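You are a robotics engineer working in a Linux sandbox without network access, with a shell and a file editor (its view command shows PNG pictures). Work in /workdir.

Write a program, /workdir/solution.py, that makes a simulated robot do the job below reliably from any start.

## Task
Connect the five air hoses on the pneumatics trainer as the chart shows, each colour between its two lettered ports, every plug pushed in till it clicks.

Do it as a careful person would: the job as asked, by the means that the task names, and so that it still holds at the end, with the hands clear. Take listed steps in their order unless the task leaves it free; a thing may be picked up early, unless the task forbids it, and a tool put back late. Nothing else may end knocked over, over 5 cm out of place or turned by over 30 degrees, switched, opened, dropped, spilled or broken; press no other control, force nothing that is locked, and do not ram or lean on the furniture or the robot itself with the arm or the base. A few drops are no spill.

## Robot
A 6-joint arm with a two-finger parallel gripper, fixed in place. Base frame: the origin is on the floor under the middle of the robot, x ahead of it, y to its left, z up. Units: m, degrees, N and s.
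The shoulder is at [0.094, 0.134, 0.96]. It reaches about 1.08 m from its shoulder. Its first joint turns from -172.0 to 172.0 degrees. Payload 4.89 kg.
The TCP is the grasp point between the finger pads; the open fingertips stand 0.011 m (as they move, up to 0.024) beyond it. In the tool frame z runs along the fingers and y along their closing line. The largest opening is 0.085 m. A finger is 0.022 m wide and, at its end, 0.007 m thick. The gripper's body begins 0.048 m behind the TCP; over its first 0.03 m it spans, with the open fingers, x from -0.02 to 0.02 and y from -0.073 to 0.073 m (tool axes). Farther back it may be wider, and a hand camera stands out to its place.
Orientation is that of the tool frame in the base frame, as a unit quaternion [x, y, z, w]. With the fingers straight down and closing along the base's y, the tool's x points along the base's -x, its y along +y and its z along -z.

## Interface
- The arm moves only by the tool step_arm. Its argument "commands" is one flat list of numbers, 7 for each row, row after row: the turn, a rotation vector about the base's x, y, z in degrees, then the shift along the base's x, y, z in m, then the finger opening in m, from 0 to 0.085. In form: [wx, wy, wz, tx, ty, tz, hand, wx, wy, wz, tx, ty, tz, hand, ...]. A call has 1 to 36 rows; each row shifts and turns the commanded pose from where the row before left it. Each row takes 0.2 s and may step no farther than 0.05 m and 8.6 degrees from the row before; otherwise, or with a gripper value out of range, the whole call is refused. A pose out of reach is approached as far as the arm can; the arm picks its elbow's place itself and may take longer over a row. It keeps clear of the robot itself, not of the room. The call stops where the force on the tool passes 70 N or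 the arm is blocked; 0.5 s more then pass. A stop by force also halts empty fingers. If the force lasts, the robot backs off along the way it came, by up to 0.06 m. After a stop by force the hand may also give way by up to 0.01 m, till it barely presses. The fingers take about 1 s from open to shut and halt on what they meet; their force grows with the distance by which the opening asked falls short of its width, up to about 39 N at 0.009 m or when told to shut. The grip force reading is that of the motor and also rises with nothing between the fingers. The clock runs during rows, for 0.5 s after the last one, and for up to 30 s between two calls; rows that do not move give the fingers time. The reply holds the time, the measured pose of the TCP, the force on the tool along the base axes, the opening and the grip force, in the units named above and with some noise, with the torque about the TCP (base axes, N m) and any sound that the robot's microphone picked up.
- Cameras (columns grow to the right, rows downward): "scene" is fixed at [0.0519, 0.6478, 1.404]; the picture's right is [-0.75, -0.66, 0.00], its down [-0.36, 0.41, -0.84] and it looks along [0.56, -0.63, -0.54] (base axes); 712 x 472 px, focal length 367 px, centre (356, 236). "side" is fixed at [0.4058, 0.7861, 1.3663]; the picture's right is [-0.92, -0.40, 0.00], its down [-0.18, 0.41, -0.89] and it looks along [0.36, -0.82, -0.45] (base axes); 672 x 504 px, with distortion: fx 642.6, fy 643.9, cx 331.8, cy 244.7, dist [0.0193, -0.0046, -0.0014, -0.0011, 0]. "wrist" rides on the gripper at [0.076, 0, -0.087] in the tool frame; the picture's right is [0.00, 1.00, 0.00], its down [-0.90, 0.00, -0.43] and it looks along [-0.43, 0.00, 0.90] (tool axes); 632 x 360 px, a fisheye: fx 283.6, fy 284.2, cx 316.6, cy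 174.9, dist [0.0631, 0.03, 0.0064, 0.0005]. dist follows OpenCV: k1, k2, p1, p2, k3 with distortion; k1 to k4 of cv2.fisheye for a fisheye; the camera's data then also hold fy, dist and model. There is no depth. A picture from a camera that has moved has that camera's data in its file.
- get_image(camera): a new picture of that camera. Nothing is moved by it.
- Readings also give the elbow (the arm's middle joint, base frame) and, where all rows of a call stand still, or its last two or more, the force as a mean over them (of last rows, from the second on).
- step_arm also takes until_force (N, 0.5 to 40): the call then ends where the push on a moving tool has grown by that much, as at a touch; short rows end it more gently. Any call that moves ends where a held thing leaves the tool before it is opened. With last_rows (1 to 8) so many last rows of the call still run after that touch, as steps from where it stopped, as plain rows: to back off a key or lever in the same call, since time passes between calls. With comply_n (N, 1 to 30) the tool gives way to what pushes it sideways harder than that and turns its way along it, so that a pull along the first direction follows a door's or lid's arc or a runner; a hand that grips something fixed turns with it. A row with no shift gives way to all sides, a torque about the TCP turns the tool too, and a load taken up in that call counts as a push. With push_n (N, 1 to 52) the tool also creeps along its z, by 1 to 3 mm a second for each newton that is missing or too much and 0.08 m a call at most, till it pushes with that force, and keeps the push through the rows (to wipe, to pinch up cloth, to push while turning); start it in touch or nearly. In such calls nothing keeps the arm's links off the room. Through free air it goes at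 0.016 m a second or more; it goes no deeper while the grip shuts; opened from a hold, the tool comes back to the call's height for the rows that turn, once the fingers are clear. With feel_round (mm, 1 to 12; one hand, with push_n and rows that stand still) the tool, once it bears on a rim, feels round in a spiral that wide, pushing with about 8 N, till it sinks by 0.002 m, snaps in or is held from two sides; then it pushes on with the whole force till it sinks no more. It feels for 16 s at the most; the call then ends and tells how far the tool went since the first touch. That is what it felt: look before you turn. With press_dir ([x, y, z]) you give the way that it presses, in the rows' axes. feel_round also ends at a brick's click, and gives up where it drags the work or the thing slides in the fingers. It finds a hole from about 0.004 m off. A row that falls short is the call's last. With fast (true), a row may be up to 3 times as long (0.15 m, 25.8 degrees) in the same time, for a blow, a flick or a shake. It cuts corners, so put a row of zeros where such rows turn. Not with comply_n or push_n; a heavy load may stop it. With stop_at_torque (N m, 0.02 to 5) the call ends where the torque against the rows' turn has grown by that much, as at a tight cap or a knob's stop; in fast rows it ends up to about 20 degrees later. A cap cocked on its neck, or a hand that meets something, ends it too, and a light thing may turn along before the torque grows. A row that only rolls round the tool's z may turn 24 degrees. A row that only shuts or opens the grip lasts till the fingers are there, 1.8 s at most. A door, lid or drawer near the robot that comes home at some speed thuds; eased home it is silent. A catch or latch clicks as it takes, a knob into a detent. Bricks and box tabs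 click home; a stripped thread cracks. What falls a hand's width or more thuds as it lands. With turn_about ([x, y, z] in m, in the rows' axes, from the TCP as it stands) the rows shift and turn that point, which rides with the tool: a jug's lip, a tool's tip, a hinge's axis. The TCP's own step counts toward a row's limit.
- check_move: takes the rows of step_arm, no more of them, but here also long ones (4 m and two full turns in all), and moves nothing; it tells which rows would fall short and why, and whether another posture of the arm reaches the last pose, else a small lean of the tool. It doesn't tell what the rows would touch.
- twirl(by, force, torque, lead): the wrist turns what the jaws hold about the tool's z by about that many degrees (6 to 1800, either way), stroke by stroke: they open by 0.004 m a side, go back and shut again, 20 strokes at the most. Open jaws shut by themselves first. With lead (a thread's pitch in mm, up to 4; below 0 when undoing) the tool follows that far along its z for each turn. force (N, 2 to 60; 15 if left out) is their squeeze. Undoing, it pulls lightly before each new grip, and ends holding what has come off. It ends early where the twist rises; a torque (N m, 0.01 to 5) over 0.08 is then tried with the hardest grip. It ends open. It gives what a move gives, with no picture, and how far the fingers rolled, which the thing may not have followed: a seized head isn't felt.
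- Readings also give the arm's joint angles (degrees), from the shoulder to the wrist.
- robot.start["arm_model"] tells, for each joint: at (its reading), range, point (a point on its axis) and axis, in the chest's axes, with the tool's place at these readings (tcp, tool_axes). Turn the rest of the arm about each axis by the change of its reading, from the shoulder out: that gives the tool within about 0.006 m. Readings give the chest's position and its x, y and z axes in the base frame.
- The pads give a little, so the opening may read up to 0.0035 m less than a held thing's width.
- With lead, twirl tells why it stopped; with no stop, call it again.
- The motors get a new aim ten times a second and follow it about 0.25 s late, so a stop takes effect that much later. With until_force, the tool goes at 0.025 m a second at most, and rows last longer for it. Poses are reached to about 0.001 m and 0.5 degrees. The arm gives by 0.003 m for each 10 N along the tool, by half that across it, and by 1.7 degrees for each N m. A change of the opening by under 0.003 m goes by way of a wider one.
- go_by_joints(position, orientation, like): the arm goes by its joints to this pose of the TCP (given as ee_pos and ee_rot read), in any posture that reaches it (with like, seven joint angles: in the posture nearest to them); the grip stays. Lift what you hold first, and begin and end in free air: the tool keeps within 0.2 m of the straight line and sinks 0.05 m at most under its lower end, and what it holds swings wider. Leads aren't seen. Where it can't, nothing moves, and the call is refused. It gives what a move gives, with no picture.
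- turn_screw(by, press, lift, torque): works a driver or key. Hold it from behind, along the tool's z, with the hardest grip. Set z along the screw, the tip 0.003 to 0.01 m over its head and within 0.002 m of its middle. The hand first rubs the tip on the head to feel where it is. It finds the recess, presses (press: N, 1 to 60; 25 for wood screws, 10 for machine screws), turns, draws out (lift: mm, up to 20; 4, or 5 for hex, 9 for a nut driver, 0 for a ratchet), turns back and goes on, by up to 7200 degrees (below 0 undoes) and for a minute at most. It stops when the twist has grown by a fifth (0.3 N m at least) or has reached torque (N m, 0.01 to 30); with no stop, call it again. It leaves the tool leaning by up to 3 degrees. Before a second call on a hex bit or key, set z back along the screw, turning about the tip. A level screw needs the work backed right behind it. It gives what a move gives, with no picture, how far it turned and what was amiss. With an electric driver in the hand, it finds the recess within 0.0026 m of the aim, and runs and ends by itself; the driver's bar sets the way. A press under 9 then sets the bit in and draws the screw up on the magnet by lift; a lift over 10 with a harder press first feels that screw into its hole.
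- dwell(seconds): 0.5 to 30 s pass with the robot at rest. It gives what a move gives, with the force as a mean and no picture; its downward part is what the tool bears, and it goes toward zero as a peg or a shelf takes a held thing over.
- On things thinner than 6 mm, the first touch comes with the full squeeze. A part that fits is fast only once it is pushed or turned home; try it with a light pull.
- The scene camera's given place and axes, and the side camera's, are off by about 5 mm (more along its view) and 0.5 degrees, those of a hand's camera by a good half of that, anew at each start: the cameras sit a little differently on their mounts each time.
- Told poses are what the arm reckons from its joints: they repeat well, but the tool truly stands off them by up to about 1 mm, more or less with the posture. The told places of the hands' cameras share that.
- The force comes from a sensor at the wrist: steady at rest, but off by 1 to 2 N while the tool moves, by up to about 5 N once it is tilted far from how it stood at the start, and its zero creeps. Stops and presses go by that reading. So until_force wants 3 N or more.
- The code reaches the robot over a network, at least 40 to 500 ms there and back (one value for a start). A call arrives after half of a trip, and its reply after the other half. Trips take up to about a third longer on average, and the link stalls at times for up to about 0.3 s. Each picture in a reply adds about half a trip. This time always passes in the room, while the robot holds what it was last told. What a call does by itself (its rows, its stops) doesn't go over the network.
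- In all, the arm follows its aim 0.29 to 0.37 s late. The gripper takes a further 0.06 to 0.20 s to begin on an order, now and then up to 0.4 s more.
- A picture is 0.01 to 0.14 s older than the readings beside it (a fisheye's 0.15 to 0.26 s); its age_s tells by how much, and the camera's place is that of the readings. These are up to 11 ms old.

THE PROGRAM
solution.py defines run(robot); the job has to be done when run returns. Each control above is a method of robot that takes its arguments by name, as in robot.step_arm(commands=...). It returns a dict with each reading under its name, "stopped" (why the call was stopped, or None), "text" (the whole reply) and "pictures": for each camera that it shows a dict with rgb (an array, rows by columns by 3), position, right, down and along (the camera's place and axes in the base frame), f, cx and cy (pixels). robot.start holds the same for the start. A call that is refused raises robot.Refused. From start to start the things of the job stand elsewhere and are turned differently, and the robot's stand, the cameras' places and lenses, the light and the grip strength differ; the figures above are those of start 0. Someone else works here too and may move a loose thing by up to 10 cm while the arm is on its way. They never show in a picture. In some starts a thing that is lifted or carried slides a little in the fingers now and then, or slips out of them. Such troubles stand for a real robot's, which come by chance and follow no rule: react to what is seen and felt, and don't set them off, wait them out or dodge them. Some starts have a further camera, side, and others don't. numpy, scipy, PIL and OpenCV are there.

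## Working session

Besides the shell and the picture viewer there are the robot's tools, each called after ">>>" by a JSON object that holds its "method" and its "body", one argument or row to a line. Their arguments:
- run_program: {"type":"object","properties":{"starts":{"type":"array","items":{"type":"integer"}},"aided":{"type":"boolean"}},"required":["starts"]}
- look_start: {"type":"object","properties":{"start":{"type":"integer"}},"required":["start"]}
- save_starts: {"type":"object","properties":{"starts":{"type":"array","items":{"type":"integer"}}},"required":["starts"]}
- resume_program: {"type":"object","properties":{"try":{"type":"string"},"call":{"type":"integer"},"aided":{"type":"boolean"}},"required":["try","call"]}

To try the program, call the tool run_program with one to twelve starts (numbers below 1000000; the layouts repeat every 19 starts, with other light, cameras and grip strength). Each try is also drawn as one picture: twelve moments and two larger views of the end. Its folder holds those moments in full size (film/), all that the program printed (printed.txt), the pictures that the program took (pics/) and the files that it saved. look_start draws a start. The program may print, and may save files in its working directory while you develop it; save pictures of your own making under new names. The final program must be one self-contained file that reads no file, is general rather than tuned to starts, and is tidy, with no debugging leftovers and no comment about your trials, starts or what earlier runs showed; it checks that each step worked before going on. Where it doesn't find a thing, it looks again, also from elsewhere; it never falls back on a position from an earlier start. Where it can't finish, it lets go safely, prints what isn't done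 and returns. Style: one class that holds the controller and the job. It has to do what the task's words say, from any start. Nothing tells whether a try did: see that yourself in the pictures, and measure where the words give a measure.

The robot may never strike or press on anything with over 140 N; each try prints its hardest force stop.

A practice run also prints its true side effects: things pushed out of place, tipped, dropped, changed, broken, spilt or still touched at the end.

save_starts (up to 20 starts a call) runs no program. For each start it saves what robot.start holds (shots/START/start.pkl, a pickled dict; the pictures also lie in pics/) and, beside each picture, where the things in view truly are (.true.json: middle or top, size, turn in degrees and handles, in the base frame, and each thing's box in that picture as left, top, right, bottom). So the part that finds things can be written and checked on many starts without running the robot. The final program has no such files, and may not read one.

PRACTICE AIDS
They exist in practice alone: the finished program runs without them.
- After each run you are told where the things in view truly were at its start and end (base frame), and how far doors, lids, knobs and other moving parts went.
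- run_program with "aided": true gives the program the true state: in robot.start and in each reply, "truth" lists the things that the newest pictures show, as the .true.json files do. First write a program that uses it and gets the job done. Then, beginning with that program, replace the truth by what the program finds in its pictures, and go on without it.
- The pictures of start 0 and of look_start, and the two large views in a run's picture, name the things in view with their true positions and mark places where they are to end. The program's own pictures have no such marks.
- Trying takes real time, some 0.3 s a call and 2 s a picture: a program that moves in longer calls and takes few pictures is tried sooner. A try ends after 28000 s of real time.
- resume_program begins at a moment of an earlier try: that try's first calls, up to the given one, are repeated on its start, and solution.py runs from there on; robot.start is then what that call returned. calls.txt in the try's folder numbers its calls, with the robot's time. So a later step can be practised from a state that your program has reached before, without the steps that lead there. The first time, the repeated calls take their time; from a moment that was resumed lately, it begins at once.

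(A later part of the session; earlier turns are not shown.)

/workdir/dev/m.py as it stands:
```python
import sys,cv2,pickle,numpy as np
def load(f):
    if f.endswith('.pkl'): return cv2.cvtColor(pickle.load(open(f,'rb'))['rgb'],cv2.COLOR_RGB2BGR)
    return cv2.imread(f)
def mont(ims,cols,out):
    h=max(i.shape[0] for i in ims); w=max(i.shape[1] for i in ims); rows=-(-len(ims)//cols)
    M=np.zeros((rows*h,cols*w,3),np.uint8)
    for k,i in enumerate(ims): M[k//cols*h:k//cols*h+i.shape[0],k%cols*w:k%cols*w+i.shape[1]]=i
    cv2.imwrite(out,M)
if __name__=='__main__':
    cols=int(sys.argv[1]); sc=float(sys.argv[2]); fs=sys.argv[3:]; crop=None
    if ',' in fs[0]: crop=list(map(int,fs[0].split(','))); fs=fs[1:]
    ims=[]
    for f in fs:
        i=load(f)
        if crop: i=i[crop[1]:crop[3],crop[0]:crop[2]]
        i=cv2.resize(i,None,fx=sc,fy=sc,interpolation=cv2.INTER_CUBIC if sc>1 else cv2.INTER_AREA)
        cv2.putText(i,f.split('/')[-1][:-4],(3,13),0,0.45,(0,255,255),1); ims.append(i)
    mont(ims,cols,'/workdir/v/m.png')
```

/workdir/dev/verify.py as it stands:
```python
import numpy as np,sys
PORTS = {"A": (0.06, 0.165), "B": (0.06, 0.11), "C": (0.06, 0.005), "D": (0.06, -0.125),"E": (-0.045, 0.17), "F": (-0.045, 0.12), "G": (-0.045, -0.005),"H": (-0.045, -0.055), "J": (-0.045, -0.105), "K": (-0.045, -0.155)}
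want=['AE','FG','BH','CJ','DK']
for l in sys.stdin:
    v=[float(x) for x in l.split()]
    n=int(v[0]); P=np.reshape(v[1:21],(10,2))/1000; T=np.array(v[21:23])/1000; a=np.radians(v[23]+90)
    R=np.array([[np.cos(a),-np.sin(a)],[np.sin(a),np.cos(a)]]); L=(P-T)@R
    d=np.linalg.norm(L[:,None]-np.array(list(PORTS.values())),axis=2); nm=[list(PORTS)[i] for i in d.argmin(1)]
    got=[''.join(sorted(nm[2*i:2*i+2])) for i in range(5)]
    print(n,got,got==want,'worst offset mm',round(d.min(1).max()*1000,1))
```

View /workdir/v/m.png

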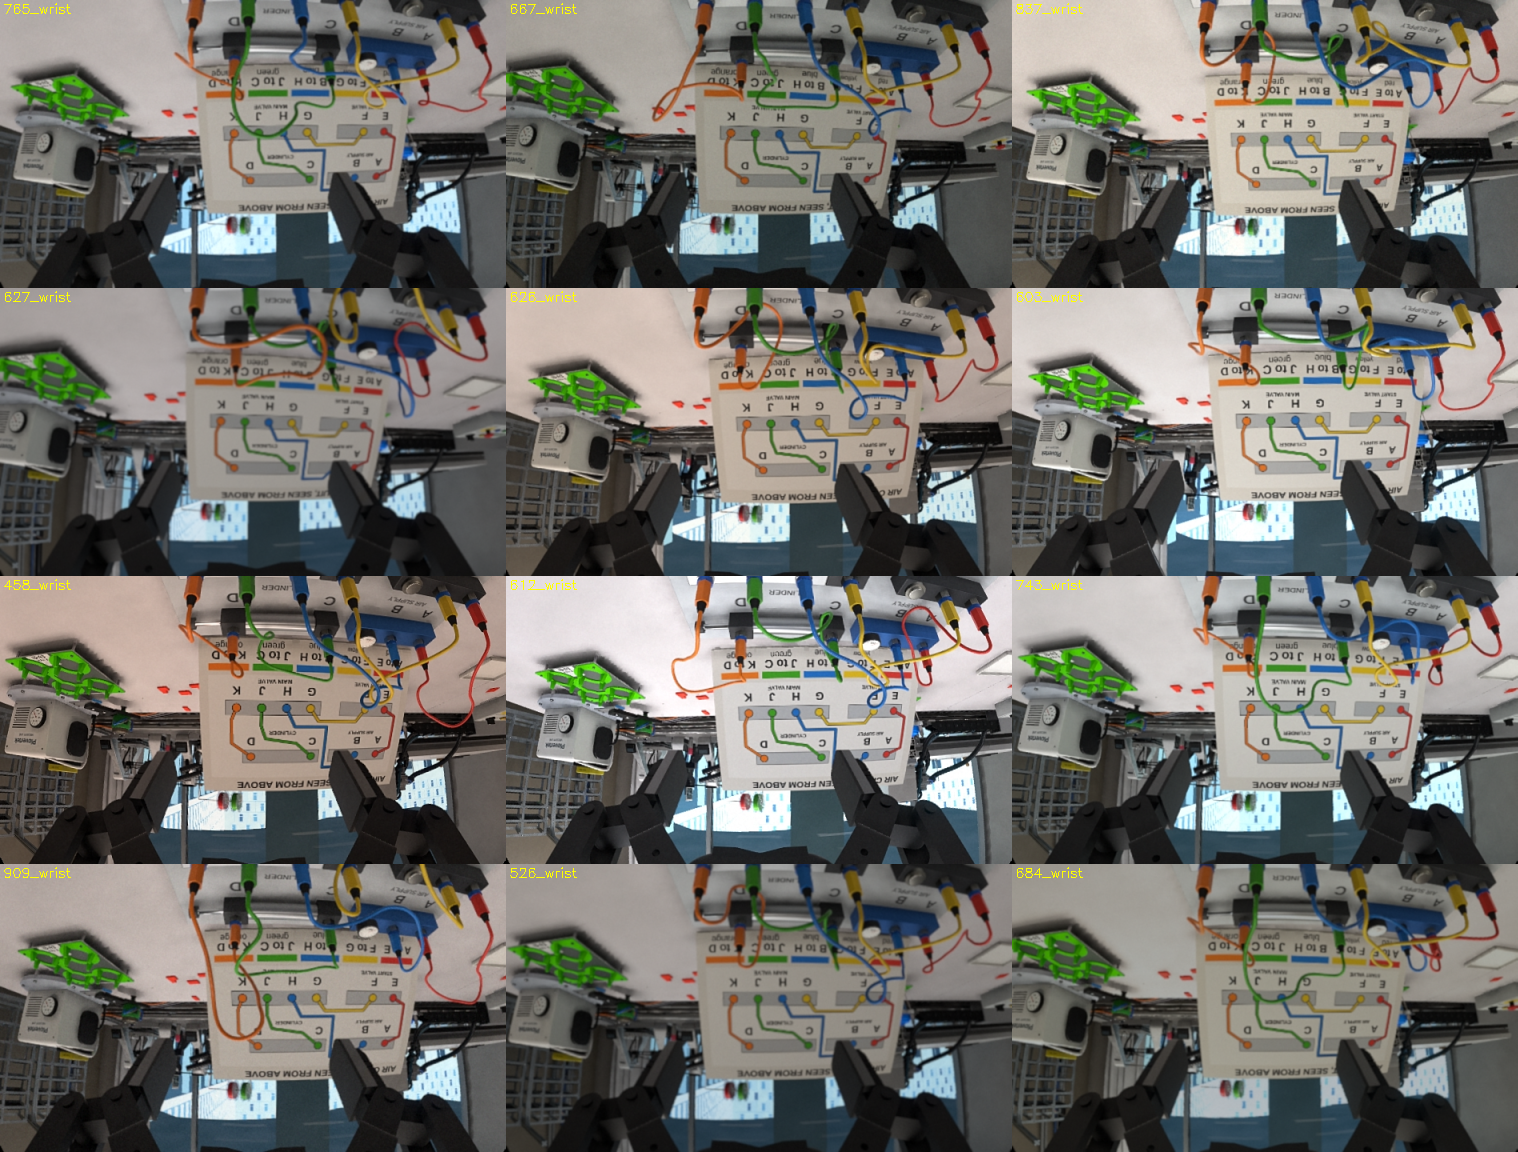

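>>> {"method": "run_program", "body": {
  "starts": [142,143,144,145,146,147,148,5011,20417,77003,314159,860021]
}}

```text
start 142: the program ran to its end; ended at 1139 s after 510 calls; force stops 0; side effects: none; picture: runs/024_start142/film.png
truly, at the start (base frame, m): red air hose middle [0.736, -0.232, 0.853]; red hose plug middle [0.639, -0.214, 0.856], turned -176.0 degrees; red hose plug middle [0.64, -0.254, 0.856], turned 158.0 degrees; yellow air hose middle [0.745, 0.38, 0.853]; yellow hose plug middle [0.648, 0.4, 0.856], turned 179.0 degrees; yellow hose plug middle [0.648, 0.36, 0.856], turned 175.0 degrees; blue air hose middle [0.817, -0.345, 0.853]; blue hose plug middle [0.733, -0.295, 0.856], turned 161.0 degrees; blue hose plug middle [0.72, -0.333, 0.856], turned -178.0 degrees; green air hose middle [0.798, 0.458, 0.853]; green hose plug middle [0.703, 0.48, 0.856], turned 168.0 degrees; green hose plug middle [0.702, 0.44, 0.856], turned 166.0 degrees; orange air hose middle [0.78, 0.305, 0.853]; orange hose plug middle [0.684, 0.326, 0.856], turned -179.0 degrees; orange hose plug middle [0.684, 0.286, 0.856], turned 174.0 degrees; pneumatics trainer middle [0.68, 0.032, 0.879], turned -94.0 degrees
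truly, at the end (base frame, m): red air hose middle [0.707, 0.195, 1.003]; red hose plug middle [0.751, 0.192, 0.921], turned -35.0 degrees; red hose plug middle [0.647, 0.205, 0.921], turned 100.0 degrees; yellow air hose middle [0.623, 0.069, 0.938]; yellow hose plug middle [0.643, 0.154, 0.921], turned -3.0 degrees; yellow hose plug middle [0.635, 0.03, 0.923], turned 145.0 degrees; blue air hose middle [0.679, 0.076, 0.98]; blue hose plug middle [0.632, -0.02, 0.921], turned -79.0 degrees; blue hose plug middle [0.747, 0.137, 0.921], turned -4.0 degrees; green air hose middle [0.711, -0.021, 0.932]; green hose plug middle [0.629, -0.069, 0.921], turned -6.0 degrees; green hose plug middle [0.741, 0.033, 0.921], turned 27.0 degrees; orange air hose middle [0.706, -0.13, 0.994]; orange hose plug middle [0.731, -0.097, 0.921], turned 38.0 degrees; orange hose plug middle [0.625, -0.12, 0.921], turned 69.0 degrees; pneumatics trainer middle [0.68, 0.032, 0.879], turned -94.0 degrees
All five hoses are connected.

start 143: the program ran to its end; ended at 1209 s after 557 calls; force stops 0; side effects: none; picture: runs/024_start143/film.png
truly, at the start (base frame, m): red air hose middle [0.764, -0.182, 0.853]; red hose plug middle [0.668, -0.16, 0.856], turned -178.0 degrees; red hose plug middle [0.667, -0.2, 0.856], turned 156.0 degrees; yellow air hose middle [0.795, 0.429, 0.853]; yellow hose plug middle [0.698, 0.45, 0.856], turned 179.0 degrees; yellow hose plug middle [0.698, 0.41, 0.856], turned 175.0 degrees; blue air hose middle [0.848, -0.289, 0.853]; blue hose plug middle [0.75, -0.293, 0.856], turned -166.0 degrees; blue hose plug middle [0.76, -0.332, 0.856], turned -145.0 degrees; green air hose middle [0.841, 0.511, 0.853]; green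 hose plug middle [0.744, 0.523, 0.856], turned 173.0 degrees; green hose plug middle [0.747, 0.483, 0.856], turned 171.0 degrees; orange air hose middle [0.895, 0.384, 0.853]; orange hose plug middle [0.797, 0.384, 0.856], turned -167.0 degrees; orange hose plug middle [0.805, 0.345, 0.856], turned -174.0 degrees; pneumatics trainer middle [0.765, 0.092, 0.879], turned -91.0 degrees
truly, at the end (base frame, m): red air hose middle [0.792, 0.26, 1.006]; red hose plug middle [0.722, 0.263, 0.921], turned -78.0 degrees; red hose plug middle [0.826, 0.256, 0.921], turned -31.0 degrees; yellow air hose middle [0.716, 0.126, 0.94]; yellow hose plug middle [0.721, 0.212, 0.921], turned 2.0 degrees; yellow hose plug middle [0.72, 0.088, 0.921], turned 150.0 degrees; blue air hose middle [0.78, 0.119, 0.985]; blue hose plug middle [0.826, 0.201, 0.921], turned 0.0 degrees; blue hose plug middle [0.719, 0.038, 0.921], turned 104.0 degrees; green air hose middle [0.78, 0.063, 0.938]; green hose plug middle [0.825, 0.096, 0.921], turned 149.0 degrees; green hose plug middle [0.719, -0.012, 0.921], turned -1.0 degrees; orange air hose middle [0.8, -0.064, 0.996]; orange hose plug middle [0.823, -0.034, 0.921], turned 44.0 degrees; orange hose plug middle [0.718, -0.062, 0.921], turned 75.0 degrees; pneumatics trainer middle [0.765, 0.092, 0.879], turned -91.0 degrees
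Setback: the plug is no longer where it was seen
All five hoses are connected.

start 144: the program ran to its end; ended at 1443 s after 583 calls; force stops 0; side effects: none; picture: runs/024_start144/film.png
truly, at the start (base frame, m): red air hose middle [0.748, -0.329, 0.853]; red hose plug middle [0.652, -0.311, 0.856], turned -176.0 degrees; red hose plug middle [0.652, -0.351, 0.856], turned 158.0 degrees; yellow air hose middle [0.745, 0.279, 0.853]; yellow hose plug middle [0.648, 0.3, 0.856], turned 179.0 degrees; yellow hose plug middle [0.648, 0.26, 0.856], turned 175.0 degrees; blue air hose middle [0.793, -0.435, 0.853]; blue hose plug middle [0.707, -0.389, 0.856], turned 163.0 degrees; blue hose plug middle [0.696, -0.427, 0.856], turned -175.0 degrees; green air hose middle [0.853, 0.36, 0.853]; green hose plug middle [0.767, 0.411, 0.856], turned 95.0 degrees; green hose plug middle [0.758, 0.372, 0.856], turned 158.0 degrees; orange air hose middle [0.711, 0.206, 0.853]; orange hose plug middle [0.613, 0.219, 0.856], turned -174.0 degrees; orange hose plug middle [0.616, 0.179, 0.856], turned 178.0 degrees; pneumatics trainer middle [0.7, -0.068, 0.879], turned -91.0 degrees
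truly, at the end (base frame, m): red air hose middle [0.738, 0.138, 0.962]; red hose plug middle [0.764, 0.095, 0.921], turned -31.0 degrees; red hose plug middle [0.658, 0.103, 0.921], turned 120.0 degrees; yellow air hose middle [0.642, -0.036, 0.938]; yellow hose plug middle [0.658, 0.052, 0.921], turned 0.0 degrees; yellow hose plug middle [0.655, -0.072, 0.922], turned 149.0 degrees; blue air hose middle [0.704, -0.027, 0.981]; blue hose plug middle [0.762, 0.04, 0.921], turned 1.0 degrees; blue hose plug middle [0.654, -0.122, 0.921], turned 105.0 degrees; green air hose middle [0.721, -0.119, 0.942]; green hose plug middle [0.654, -0.172, 0.921], turned -30.0 degrees; green hose plug middle [0.761, -0.064, 0.921], turned 117.0 degrees; orange air hose middle [0.736, -0.226, 0.995]; orange hose plug middle [0.758, -0.194, 0.921], turned 43.0 degrees; orange hose plug middle [0.653, -0.223, 0.921], turned 74.0 degrees; pneumatics trainer middle [0.7, -0.068, 0.879], turned -91.0 degrees
All five hoses are connected.

start 145: the program ran to its end; ended at 1363 s after 608 calls; force stops 0; side effects: none; picture: runs/024_start145/film.png
truly, at the start (base frame, m): red air hose middle [0.877, -0.363, 0.853]; red hose plug middle [0.778, -0.365, 0.856], turned -164.0 degrees; red hose plug middle [0.787, -0.404, 0.857], turned -167.0 degrees; yellow air hose middle [0.883, 0.192, 0.854]; yellow hose plug middle [0.803, 0.251, 0.856], turned -103.0 degrees; yellow hose plug middle [0.787, 0.213, 0.857], turned -26.0 degrees; blue air hose middle [0.723, -0.387, 0.853]; blue hose plug middle [0.635, -0.359, 0.856], turned 139.0 degrees; blue hose plug middle [0.657, -0.392, 0.856], turned -60.0 degrees; green air hose middle [0.766, 0.268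, 0.853]; green hose plug middle [0.692, 0.332, 0.856], turned 150.0 degrees; green hose plug middle [0.673, 0.297, 0.856], turned 134.0 degrees; orange air hose middle [0.782, 0.174, 0.853]; orange hose plug middle [0.683, 0.178, 0.856], turned -151.0 degrees; orange hose plug middle [0.69, 0.139, 0.856], turned 175.0 degrees
truly, at the end (base frame, m): red air hose middle [0.753, 0.016, 0.958]; red hose plug middle [0.704, 0.067, 0.921], turned -139.0 degrees; red hose plug middle [0.809, 0.062, 0.921], turned -59.0 degrees; yellow air hose middle [0.682, -0.07, 0.938]; yellow hose plug middle [0.703, 0.017, 0.921], turned -14.0 degrees; yellow hose plug middle [0.703, -0.107, 0.921], turned 119.0 degrees; blue air hose middle [0.731, -0.054, 0.95]; blue hose plug middle [0.808, 0.007, 0.921], turned 151.0 degrees; blue hose plug middle [0.702, -0.157, 0.921], turned -165.0 degrees; green air hose middle [0.776, -0.147, 0.931]; green hose plug middle [0.702, -0.207, 0.921], turned 13.0 degrees; green hose plug middle [0.808, -0.098, 0.921], turned 44.0 degrees; orange air hose middle [0.791, -0.276, 0.971]; orange hose plug middle [0.807, -0.228, 0.921], turned 16.0 degrees; orange hose plug middle [0.702, -0.257, 0.922], turned 74.0 degrees; pneumatics trainer middle [0.747, -0.103, 0.879], turned -90.0 degrees
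All five hoses are connected.

start 146: the program ran to its end; ended at 1750 s after 768 calls; force stops 0; side effects: none; picture: runs/024_start146/film.png
truly, at the start (base frame, m): red air hose middle [0.946, -0.202, 0.853]; red hose plug middle [0.846, -0.198, 0.856], turned -176.0 degrees; red hose plug middle [0.857, -0.236, 0.856], turned -156.0 degrees; yellow air hose middle [0.845, 0.38, 0.853]; yellow hose plug middle [0.748, 0.4, 0.856], turned 179.0 degrees; yellow hose plug middle [0.748, 0.36, 0.856], turned 175.0 degrees; blue air hose middle [0.87, -0.336, 0.853]; blue hose plug middle [0.789, -0.28, 0.856], turned 157.0 degrees; blue hose plug middle [0.774, -0.317, 0.856], turned 178.0 degrees; green air hose middle [0.832, 0.466, 0.853]; green hose plug middle [0.74, 0.499, 0.856], turned 161.0 degrees; green hose plug middle [0.734, 0.459, 0.856], turned 159.0 degrees; orange air hose middle [0.877, 0.295, 0.853]; orange hose plug middle [0.783, 0.326, 0.856], turned 175.0 degrees; orange hose plug middle [0.779, 0.286, 0.856], turned 168.0 degrees
truly, at the end (base frame, m): red air hose middle [0.833, 0.244, 0.949]; red hose plug middle [0.751, 0.213, 0.921], turned -70.0 degrees; red hose plug middle [0.856, 0.211, 0.921], turned -30.0 degrees; yellow air hose middle [0.798, 0.098, 0.97]; yellow hose plug middle [0.757, 0.038, 0.921], turned -86.0 degrees; yellow hose plug middle [0.753, 0.163, 0.922], turned 4.0 degrees; blue air hose middle [0.825, 0.069, 0.979]; blue hose plug middle [0.858, 0.156, 0.921], turned 0.0 degrees; blue hose plug middle [0.758, -0.011, 0.922], turned 165.0 degrees; green air hose middle [0.831, 0.002, 0.931]; green hose plug middle [0.862, 0.052, 0.921], turned -138.0 degrees; green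 hose plug middle [0.76, -0.062, 0.921], turned -177.0 degrees; orange air hose middle [0.816, -0.047, 0.96]; orange hose plug middle [0.762, -0.112, 0.921], turned -42.0 degrees; orange hose plug middle [0.865, -0.079, 0.922], turned 18.0 degrees; pneumatics trainer middle [0.802, 0.045, 0.879], turned -88.0 degrees
Setback: the plug has slid in the fingers
Setback: the arm did not get there: None
All five hoses are connected.

start 147: the program ran to its end; ended at 1424 s after 633 calls; force stops 0; side effects: none; picture: runs/024_start147/film.png
truly, at the start (base frame, m): red air hose middle [0.844, -0.375, 0.853]; red hose plug middle [0.746, -0.37, 0.856], turned -167.0 degrees; red hose plug middle [0.752, -0.41, 0.857], turned -170.0 degrees; yellow air hose middle [0.795, 0.229, 0.853]; yellow hose plug middle [0.698, 0.25, 0.856], turned 179.0 degrees; yellow hose plug middle [0.698, 0.21, 0.856], turned 175.0 degrees; blue air hose middle [0.754, -0.43, 0.853]; blue hose plug middle [0.666, -0.387, 0.856], turned 116.0 degrees; blue hose plug middle [0.678, -0.426, 0.856], turned -85.0 degrees; green air hose middle [0.754, 0.299, 0.853]; green hose plug middle [0.671, 0.351, 0.856], turned 148.0 degrees; green hose plug middle [0.657, 0.314, 0.856], turned 146.0 degrees; orange air hose middle [0.798, 0.151, 0.853]; orange hose plug middle [0.702, 0.173, 0.856], turned -179.0 degrees; orange hose plug middle [0.701, 0.133, 0.856], turned 173.0 degrees
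truly, at the end (base frame, m): red air hose middle [0.793, 0.079, 0.987]; red hose plug middle [0.708, 0.063, 0.921], turned -90.0 degrees; red hose plug middle [0.813, 0.05, 0.921], turned -33.0 degrees; yellow air hose middle [0.708, -0.046, 0.965]; yellow hose plug middle [0.695, -0.111, 0.921], turned -132.0 degrees; yellow hose plug middle [0.704, 0.014, 0.922], turned -34.0 degrees; blue air hose middle [0.76, -0.089, 0.986]; blue hose plug middle [0.69, -0.16, 0.921], turned 73.0 degrees; blue hose plug middle [0.808, -0.004, 0.921], turned -33.0 degrees; green air hose middle [0.759, -0.146, 0.927]; green hose plug middle [0.687, -0.21, 0.921], turned 28.0 degrees; green hose plug middle [0.8, -0.109, 0.922], turned 36.0 degrees; orange air hose middle [0.77, -0.284, 0.971]; orange hose plug middle [0.79, -0.238, 0.921], turned 39.0 degrees; orange hose plug middle [0.683, -0.261, 0.921], turned 70.0 degrees; pneumatics trainer middle [0.74, -0.109, 0.879], turned -94.0 degrees
Setback: the plug does not show between the fingers
All five hoses are connected.

start 148: the program ran to its end; ended at 1473 s after 624 calls; force stops 0; side effects: none; picture: runs/024_start148/film.png
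truly, at the start (base frame, m): red air hose middle [0.715, -0.218, 0.853]; red hose plug middle [0.616, -0.217, 0.856], turned -162.0 degrees; red hose plug middle [0.625, -0.256, 0.856], turned -171.0 degrees; yellow air hose middle [0.816, 0.416, 0.854]; yellow hose plug middle [0.72, 0.399, 0.856], turned -92.0 degrees; yellow hose plug middle [0.736, 0.355, 0.857], turned 24.0 degrees; blue air hose middle [0.801, -0.293, 0.853]; blue hose plug middle [0.706, -0.318, 0.856], turned -154.0 degrees; blue hose plug middle [0.724, -0.354, 0.856], turned -132.0 degrees; green air hose middle [0.697, 0.442, 0.853]; green hose plug middle [0.6, 0.452, 0.856], turned 5.0 degrees; green hose plug middle [0.604, 0.412, 0.856], turned 7.0 degrees; orange air hose middle [0.758, 0.358, 0.853]; orange hose plug middle [0.663, 0.331, 0.856], turned 166.0 degrees; orange hose plug middle [0.682, 0.295, 0.856], turned -170.0 degrees
truly, at the end (base frame, m): red air hose middle [0.746, 0.219, 0.984]; red hose plug middle [0.66, 0.198, 0.921], turned -77.0 degrees; red hose plug middle [0.765, 0.19, 0.921], turned -33.0 degrees; yellow air hose middle [0.639, 0.062, 0.936]; yellow hose plug middle [0.658, 0.148, 0.921], turned -1.0 degrees; yellow hose plug middle [0.654, 0.023, 0.922], turned 147.0 degrees; blue air hose middle [0.706, 0.075, 0.95]; blue hose plug middle [0.763, 0.135, 0.921], turned -61.0 degrees; blue hose plug middle [0.652, -0.026, 0.922], turned 166.0 degrees; green air hose middle [0.72, -0.008, 0.927]; green hose plug middle [0.651, -0.076, 0.922], turned 28.0 degrees; green hose plug middle [0.76, 0.03, 0.921], turned 43.0 degrees; orange air hose middle [0.734, -0.141, 0.943]; orange hose plug middle [0.649, -0.127, 0.921], turned -108.0 degrees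; orange hose plug middle [0.755, -0.1, 0.921], turned 42.0 degrees; pneumatics trainer middle [0.699, 0.027, 0.879], turned -92.0 degrees
Setback: the plug did not click into port B
All five hoses are connected.

start 5011: the program ran to its end; ended at 1447 s after 628 calls; force stops 0; side effects: none; picture: runs/024_start5011/film.png
truly, at the start (base frame, m): red air hose middle [0.844, -0.375, 0.853]; red hose plug middle [0.746, -0.37, 0.856], turned -167.0 degrees; red hose plug middle [0.752, -0.409, 0.857], turned -170.0 degrees; yellow air hose middle [0.795, 0.23, 0.853]; yellow hose plug middle [0.698, 0.25, 0.856], turned 179.0 degrees; yellow hose plug middle [0.698, 0.21, 0.856], turned 175.0 degrees; blue air hose middle [0.754, -0.429, 0.853]; blue hose plug middle [0.666, -0.387, 0.856], turned 116.0 degrees; blue hose plug middle [0.678, -0.425, 0.856], turned -85.0 degrees; green air hose middle [0.754, 0.299, 0.853]; green hose plug middle [0.671, 0.352, 0.856], turned 148.0 degrees; green hose plug middle [0.657, 0.314, 0.856], turned 146.0 degrees; orange air hose middle [0.798, 0.151, 0.853]; orange hose plug middle [0.702, 0.173, 0.856], turned -179.0 degrees; orange hose plug middle [0.701, 0.133, 0.856], turned 173.0 degrees; pneumatics trainer middle [0.74, -0.109, 0.879], turned -94.0 degrees
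truly, at the end (base frame, m): red air hose middle [0.791, 0.08, 0.99]; red hose plug middle [0.708, 0.064, 0.921], turned -80.0 degrees; red hose plug middle [0.812, 0.051, 0.921], turned -33.0 degrees; yellow air hose middle [0.724, -0.071, 0.929]; yellow hose plug middle [0.694, -0.111, 0.921], turned -105.0 degrees; yellow hose plug middle [0.704, 0.014, 0.921], turned -6.0 degrees; blue air hose middle [0.744, -0.077, 0.981]; blue hose plug middle [0.691, -0.16, 0.921], turned -78.0 degrees; blue hose plug middle [0.808, -0.004, 0.921], turned -3.0 degrees; green air hose middle [0.773, -0.171, 0.937]; green hose plug middle [0.687, -0.21, 0.921], turned -5.0 degrees; green hose plug middle [0.8, -0.109, 0.921], turned 25.0 degrees; orange air hose middle [0.771, -0.284, 0.964]; orange hose plug middle [0.79, -0.238, 0.921], turned 40.0 degrees; orange hose plug middle [0.684, -0.26, 0.921], turned 71.0 degrees; pneumatics trainer middle [0.74, -0.109, 0.879], turned -94.0 degrees
Setback: the fingers met something beside the plug
All five hoses are connected.

start 20417: the program ran to its end; ended at 1288 s after 556 calls; force stops 0; side effects: none; picture: runs/024_start20417/film.png
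truly, at the start (base frame, m): red air hose middle [0.749, -0.329, 0.853]; red hose plug middle [0.652, -0.311, 0.856], turned -175.0 degrees; red hose plug middle [0.652, -0.35, 0.856], turned 159.0 degrees; yellow air hose middle [0.745, 0.28, 0.853]; yellow hose plug middle [0.648, 0.3, 0.856], turned 179.0 degrees; yellow hose plug middle [0.648, 0.26, 0.856], turned 175.0 degrees; blue air hose middle [0.793, -0.435, 0.853]; blue hose plug middle [0.707, -0.389, 0.856], turned 163.0 degrees; blue hose plug middle [0.696, -0.427, 0.856], turned -175.0 degrees; green air hose middle [0.853, 0.36, 0.853]; green hose plug middle [0.767, 0.411, 0.856], turned 95.0 degrees; green hose plug middle [0.758, 0.372, 0.856], turned 158.0 degrees; orange air hose middle [0.711, 0.206, 0.853]; orange hose plug middle [0.613, 0.219, 0.856], turned -174.0 degrees; orange hose plug middle [0.616, 0.179, 0.856], turned 179.0 degrees; pneumatics trainer middle [0.7, -0.068, 0.879], turned -91.0 degrees
truly, at the end (base frame, m): red air hose middle [0.744, 0.128, 0.981]; red hose plug middle [0.659, 0.102, 0.921], turned -77.0 degrees; red hose plug middle [0.763, 0.096, 0.921], turned -32.0 degrees; yellow air hose middle [0.639, -0.035, 0.936]; yellow hose plug middle [0.658, 0.052, 0.921], turned 0.0 degrees; yellow hose plug middle [0.655, -0.072, 0.921], turned 151.0 degrees; blue air hose middle [0.71, -0.032, 0.986]; blue hose plug middle [0.762, 0.04, 0.921], turned 3.0 degrees; blue hose plug middle [0.654, -0.122, 0.921], turned 118.0 degrees; green air hose middle [0.715, -0.086, 0.933]; green hose plug middle [0.654, -0.172, 0.921], turned 137.0 degrees; green hose plug middle [0.761, -0.064, 0.923], turned 31.0 degrees; orange air hose middle [0.736, -0.235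, 0.941]; orange hose plug middle [0.653, -0.223, 0.921], turned -135.0 degrees; orange hose plug middle [0.758, -0.194, 0.921], turned 43.0 degrees; pneumatics trainer middle [0.7, -0.068, 0.879], turned -91.0 degrees
Setback: the arm did not get there: None
All five hoses are connected.

start 77003: the program ran to its end; ended at 1296 s after 539 calls; force stops 0; side effects: none; picture: runs/024_start77003/film.png
truly, at the start (base frame, m): red air hose middle [0.715, -0.218, 0.853]; red hose plug middle [0.616, -0.217, 0.856], turned -162.0 degrees; red hose plug middle [0.625, -0.256, 0.856], turned -171.0 degrees; yellow air hose middle [0.816, 0.417, 0.854]; yellow hose plug middle [0.72, 0.399, 0.856], turned -92.0 degrees; yellow hose plug middle [0.736, 0.355, 0.857], turned 24.0 degrees; blue air hose middle [0.801, -0.293, 0.853]; blue hose plug middle [0.706, -0.318, 0.856], turned -154.0 degrees; blue hose plug middle [0.724, -0.354, 0.856], turned -132.0 degrees; green air hose middle [0.697, 0.442, 0.853]; green hose plug middle [0.6, 0.452, 0.856], turned 5.0 degrees; green hose plug middle [0.604, 0.412, 0.856], turned 7.0 degrees; orange air hose middle [0.758, 0.358, 0.853]; orange hose plug middle [0.663, 0.331, 0.856], turned 166.0 degrees; orange hose plug middle [0.682, 0.295, 0.856], turned -170.0 degrees
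truly, at the end (base frame, m): red air hose middle [0.746, 0.22, 0.983]; red hose plug middle [0.66, 0.198, 0.921], turned -77.0 degrees; red hose plug middle [0.765, 0.19, 0.921], turned -32.0 degrees; yellow air hose middle [0.669, 0.061, 0.924]; yellow hose plug middle [0.654, 0.023, 0.921], turned -92.0 degrees; yellow hose plug middle [0.658, 0.148, 0.921], turned -2.0 degrees; blue air hose middle [0.698, 0.076, 0.952]; blue hose plug middle [0.653, -0.026, 0.921], turned -75.0 degrees; blue hose plug middle [0.763, 0.135, 0.921], turned 0.0 degrees; green air hose middle [0.733, -0.03, 0.933]; green hose plug middle [0.651, -0.076, 0.921], turned -2.0 degrees; green hose plug middle [0.76, 0.03, 0.921], turned 28.0 degrees; orange air hose middle [0.71, -0.097, 1.006]; orange hose plug middle [0.755, -0.1, 0.921], turned 74.0 degrees; orange hose plug middle [0.65, -0.126, 0.921], turned 73.0 degrees; pneumatics trainer middle [0.699, 0.027, 0.879], turned -92.0 degrees
All five hoses are connected.

start 314159: the program ran to its end; ended at 1569 s after 688 calls; force stops 0; side effects: none; picture: runs/024_start314159/film.png
truly, at the start (base frame, m): red air hose middle [0.946, -0.202, 0.853]; red hose plug middle [0.846, -0.198, 0.856], turned -176.0 degrees; red hose plug middle [0.857, -0.236, 0.856], turned -156.0 degrees; yellow air hose middle [0.845, 0.38, 0.853]; yellow hose plug middle [0.748, 0.4, 0.856], turned 179.0 degrees; yellow hose plug middle [0.748, 0.36, 0.856], turned 175.0 degrees; blue air hose middle [0.87, -0.336, 0.853]; blue hose plug middle [0.789, -0.28, 0.856], turned 157.0 degrees; blue hose plug middle [0.774, -0.317, 0.856], turned 178.0 degrees; green air hose middle [0.832, 0.466, 0.853]; green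 hose plug middle [0.74, 0.499, 0.856], turned 161.0 degrees; green hose plug middle [0.734, 0.459, 0.856], turned 159.0 degrees; orange air hose middle [0.877, 0.295, 0.853]; orange hose plug middle [0.783, 0.326, 0.856], turned 175.0 degrees; orange hose plug middle [0.779, 0.286, 0.856], turned 168.0 degrees; pneumatics trainer middle [0.802, 0.045, 0.879], turned -88.0 degrees
truly, at the end (base frame, m): red air hose middle [0.835, 0.245, 0.956]; red hose plug middle [0.751, 0.213, 0.921], turned -74.0 degrees; red hose plug middle [0.856, 0.211, 0.921], turned -29.0 degrees; yellow air hose middle [0.761, 0.077, 0.927]; yellow hose plug middle [0.758, 0.038, 0.922], turned -59.0 degrees; yellow hose plug middle [0.752, 0.163, 0.921], turned -178.0 degrees; blue air hose middle [0.818, 0.055, 0.949]; blue hose plug middle [0.758, -0.012, 0.921], turned -42.0 degrees; blue hose plug middle [0.858, 0.156, 0.921], turned -180.0 degrees; green air hose middle [0.818, 0.017, 0.933]; green hose plug middle [0.861, 0.052, 0.921], turned -148.0 degrees; green hose plug middle [0.76, -0.061, 0.921], turned 2.0 degrees; orange air hose middle [0.848, -0.119, 0.986]; orange hose plug middle [0.865, -0.078, 0.921], turned 45.0 degrees; orange hose plug middle [0.762, -0.112, 0.921], turned 76.0 degrees; pneumatics trainer middle [0.802, 0.045, 0.879], turned -88.0 degrees
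All five hoses are connected.

start 860021: the program ran to its end; ended at 1410 s after 600 calls; force stops 0; side effects: none; picture: runs/024_start860021/film.png
truly, at the start (base frame, m): red air hose middle [0.803, -0.329, 0.853]; red hose plug middle [0.708, -0.301, 0.856], turned 179.0 degrees; red hose plug middle [0.705, -0.341, 0.856], turned 153.0 degrees; yellow air hose middle [0.729, 0.242, 0.853]; yellow hose plug middle [0.632, 0.255, 0.856], turned -170.0 degrees; yellow hose plug middle [0.634, 0.215, 0.856], turned 178.0 degrees; blue air hose middle [0.751, -0.457, 0.853]; blue hose plug middle [0.665, -0.411, 0.856], turned 163.0 degrees; blue hose plug middle [0.654, -0.449, 0.856], turned -175.0 degrees; green air hose middle [0.895, 0.383, 0.853]; green hose plug middle [0.8, 0.41, 0.856], turned 119.0 degrees; green hose plug middle [0.815, 0.373, 0.856], turned -95.0 degrees; orange air hose middle [0.882, 0.199, 0.853]; orange hose plug middle [0.785, 0.215, 0.856], turned 180.0 degrees; orange hose plug middle [0.787, 0.175, 0.856], turned 177.0 degrees
truly, at the end (base frame, m): red air hose middle [0.795, 0.135, 0.979]; red hose plug middle [0.71, 0.107, 0.922], turned -75.0 degrees; red hose plug middle [0.814, 0.102, 0.921], turned -30.0 degrees; yellow air hose middle [0.692, -0.032, 0.937]; yellow hose plug middle [0.709, 0.057, 0.921], turned -1.0 degrees; yellow hose plug middle [0.708, -0.068, 0.921], turned 113.0 degrees; blue air hose middle [0.777, -0.044, 0.982]; blue hose plug middle [0.813, 0.046, 0.922], turned 1.0 degrees; blue hose plug middle [0.708, -0.117, 0.923], turned 159.0 degrees; green air hose middle [0.782, -0.12, 0.986]; green hose plug middle [0.813, -0.058, 0.921], turned -91.0 degrees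; green hose plug middle [0.707, -0.168, 0.921], turned -29.0 degrees; orange air hose middle [0.764, -0.175, 0.927]; orange hose plug middle [0.812, -0.188, 0.921], turned 44.0 degrees; orange hose plug middle [0.707, -0.218, 0.922], turned 170.0 degrees; pneumatics trainer middle [0.753, -0.063, 0.879], turned -90.0 degrees
All five hoses are connected.
```

```bash
cd /workdir; python3 dev/verify.py <<'E'
142 751 192 647 205 643 154 635 30 632 -20 747 137 629 -69 741 33 731 -97 625 -120 680 32 -94
143 722 263 826 256 721 212 720 88 826 201 719 38 825 96 719 -12 823 -34 718 -62 765 92 -91
144 764 95 658 103 658 52 655 -72 762 40 654 -122 654 -172 761 -64 758 -194 653 -223 700 -68 -91
145 704 67 809 62 703 17 703 -107 808 7 702 -157 702 -207 808 -98 807 -228 702 -257 747 -103 -90
146 751 213 856 211 757 38 753 163 858 156 758 -11 862 52 760 -62 762 -112 865 -79 802 45 -88
147 708 63 813 50 695 -111 704 14 690 -160 808 -4 687 -210 800 -109 790 -238 683 -261 740 -109 -94
148 660 198 765 190 658 148 654 23 763 135 652 -26 651 -76 760 30 649 -127 755 -100 699 27 -92
5011 708 64 812 51 694 -111 704 14 691 -160 808 -4 687 -210 800 -109 790 -238 684 -260 740 -109 -94
20417 659 102 763 96 658 52 655 -72 762 40 654 -122 654 -172 761 -64 653 -223 758 -194 700 -68 -91
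77003 660 198 765 190 654 23 658 148 653 -26 763 135 651 -76 760 30 755 -100 650 -126 699 27 -92
314159 751 213 856 211 758 38 752 163 758 -12 858 156 861 52 760 -61 865 -78 762 -112 802 45 -88
860021 710 107 814 102 709 57 708 -68 813 46 708 -117 813 -58 707 -168 812 -188 707 -218 753 -63 -90
E
F=""; for d in runs/024_start*; do F="$F $(ls $d/pics/*.png | tail -1)"; done; python3 dev/m.py 3 0.8 $F; ls -d runs/024_start*; cmp solution.py dev/final_023.py && echo same; grep -n -i -E "open\(|pickle|truth|debug|trial|\bstart [0-9]|earlier run" solution.py; wc -l solution.py
grep -h "pushed" runs/0{18,19,22}_*/log.txt | awk '{print $NF}' | sort | uniq -c
```

```text
142 ['AE', 'FG', 'BH', 'CJ', 'DK'] True worst offset mm 1.4
143 ['AE', 'FG', 'BH', 'CJ', 'DK'] True worst offset mm 1.9
144 ['AE', 'FG', 'BH', 'CJ', 'DK'] True worst offset mm 1.5
145 ['AE', 'FG', 'BH', 'CJ', 'DK'] True worst offset mm 2.0
146 ['AE', 'FG', 'BH', 'CJ', 'DK'] True worst offset mm 1.8
147 ['AE', 'FG', 'BH', 'CJ', 'DK'] True worst offset mm 2.2
148 ['AE', 'FG', 'BH', 'CJ', 'DK'] True worst offset mm 0.9
5011 ['AE', 'FG', 'BH', 'CJ', 'DK'] True worst offset mm 1.1
20417 ['AE', 'FG', 'BH', 'CJ', 'DK'] True worst offset mm 1.3
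77003 ['AE', 'FG', 'BH', 'CJ', 'DK'] True worst offset mm 1.4
314159 ['AE', 'FG', 'BH', 'CJ', 'DK'] True worst offset mm 1.3
860021 ['AE', 'FG', 'BH', 'CJ', 'DK'] True worst offset mm 2.0
runs/024_start142
runs/024_start143
runs/024_start144
runs/024_start145
runs/024_start146
runs/024_start147
runs/024_start148
runs/024_start20417
runs/024_start314159
runs/024_start5011
runs/024_start77003
runs/024_start860021
same
1609 solution.py
     15 0
    317 1
```

View /workdir/v/m.png

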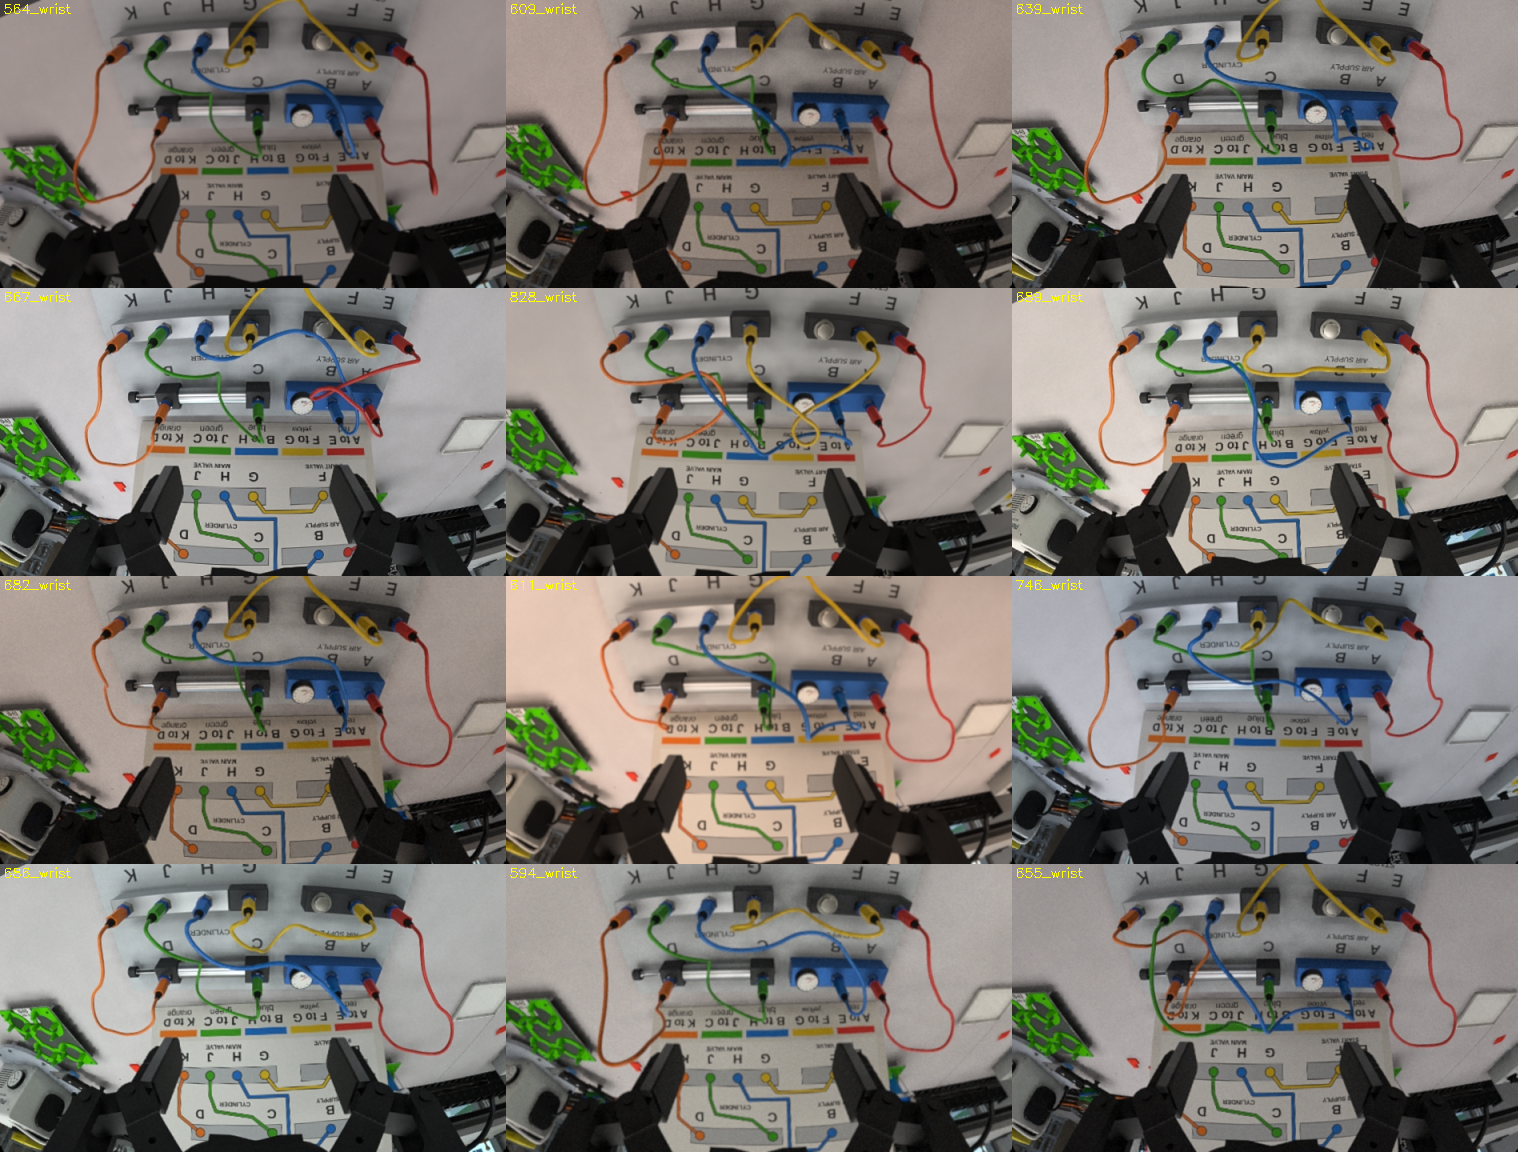

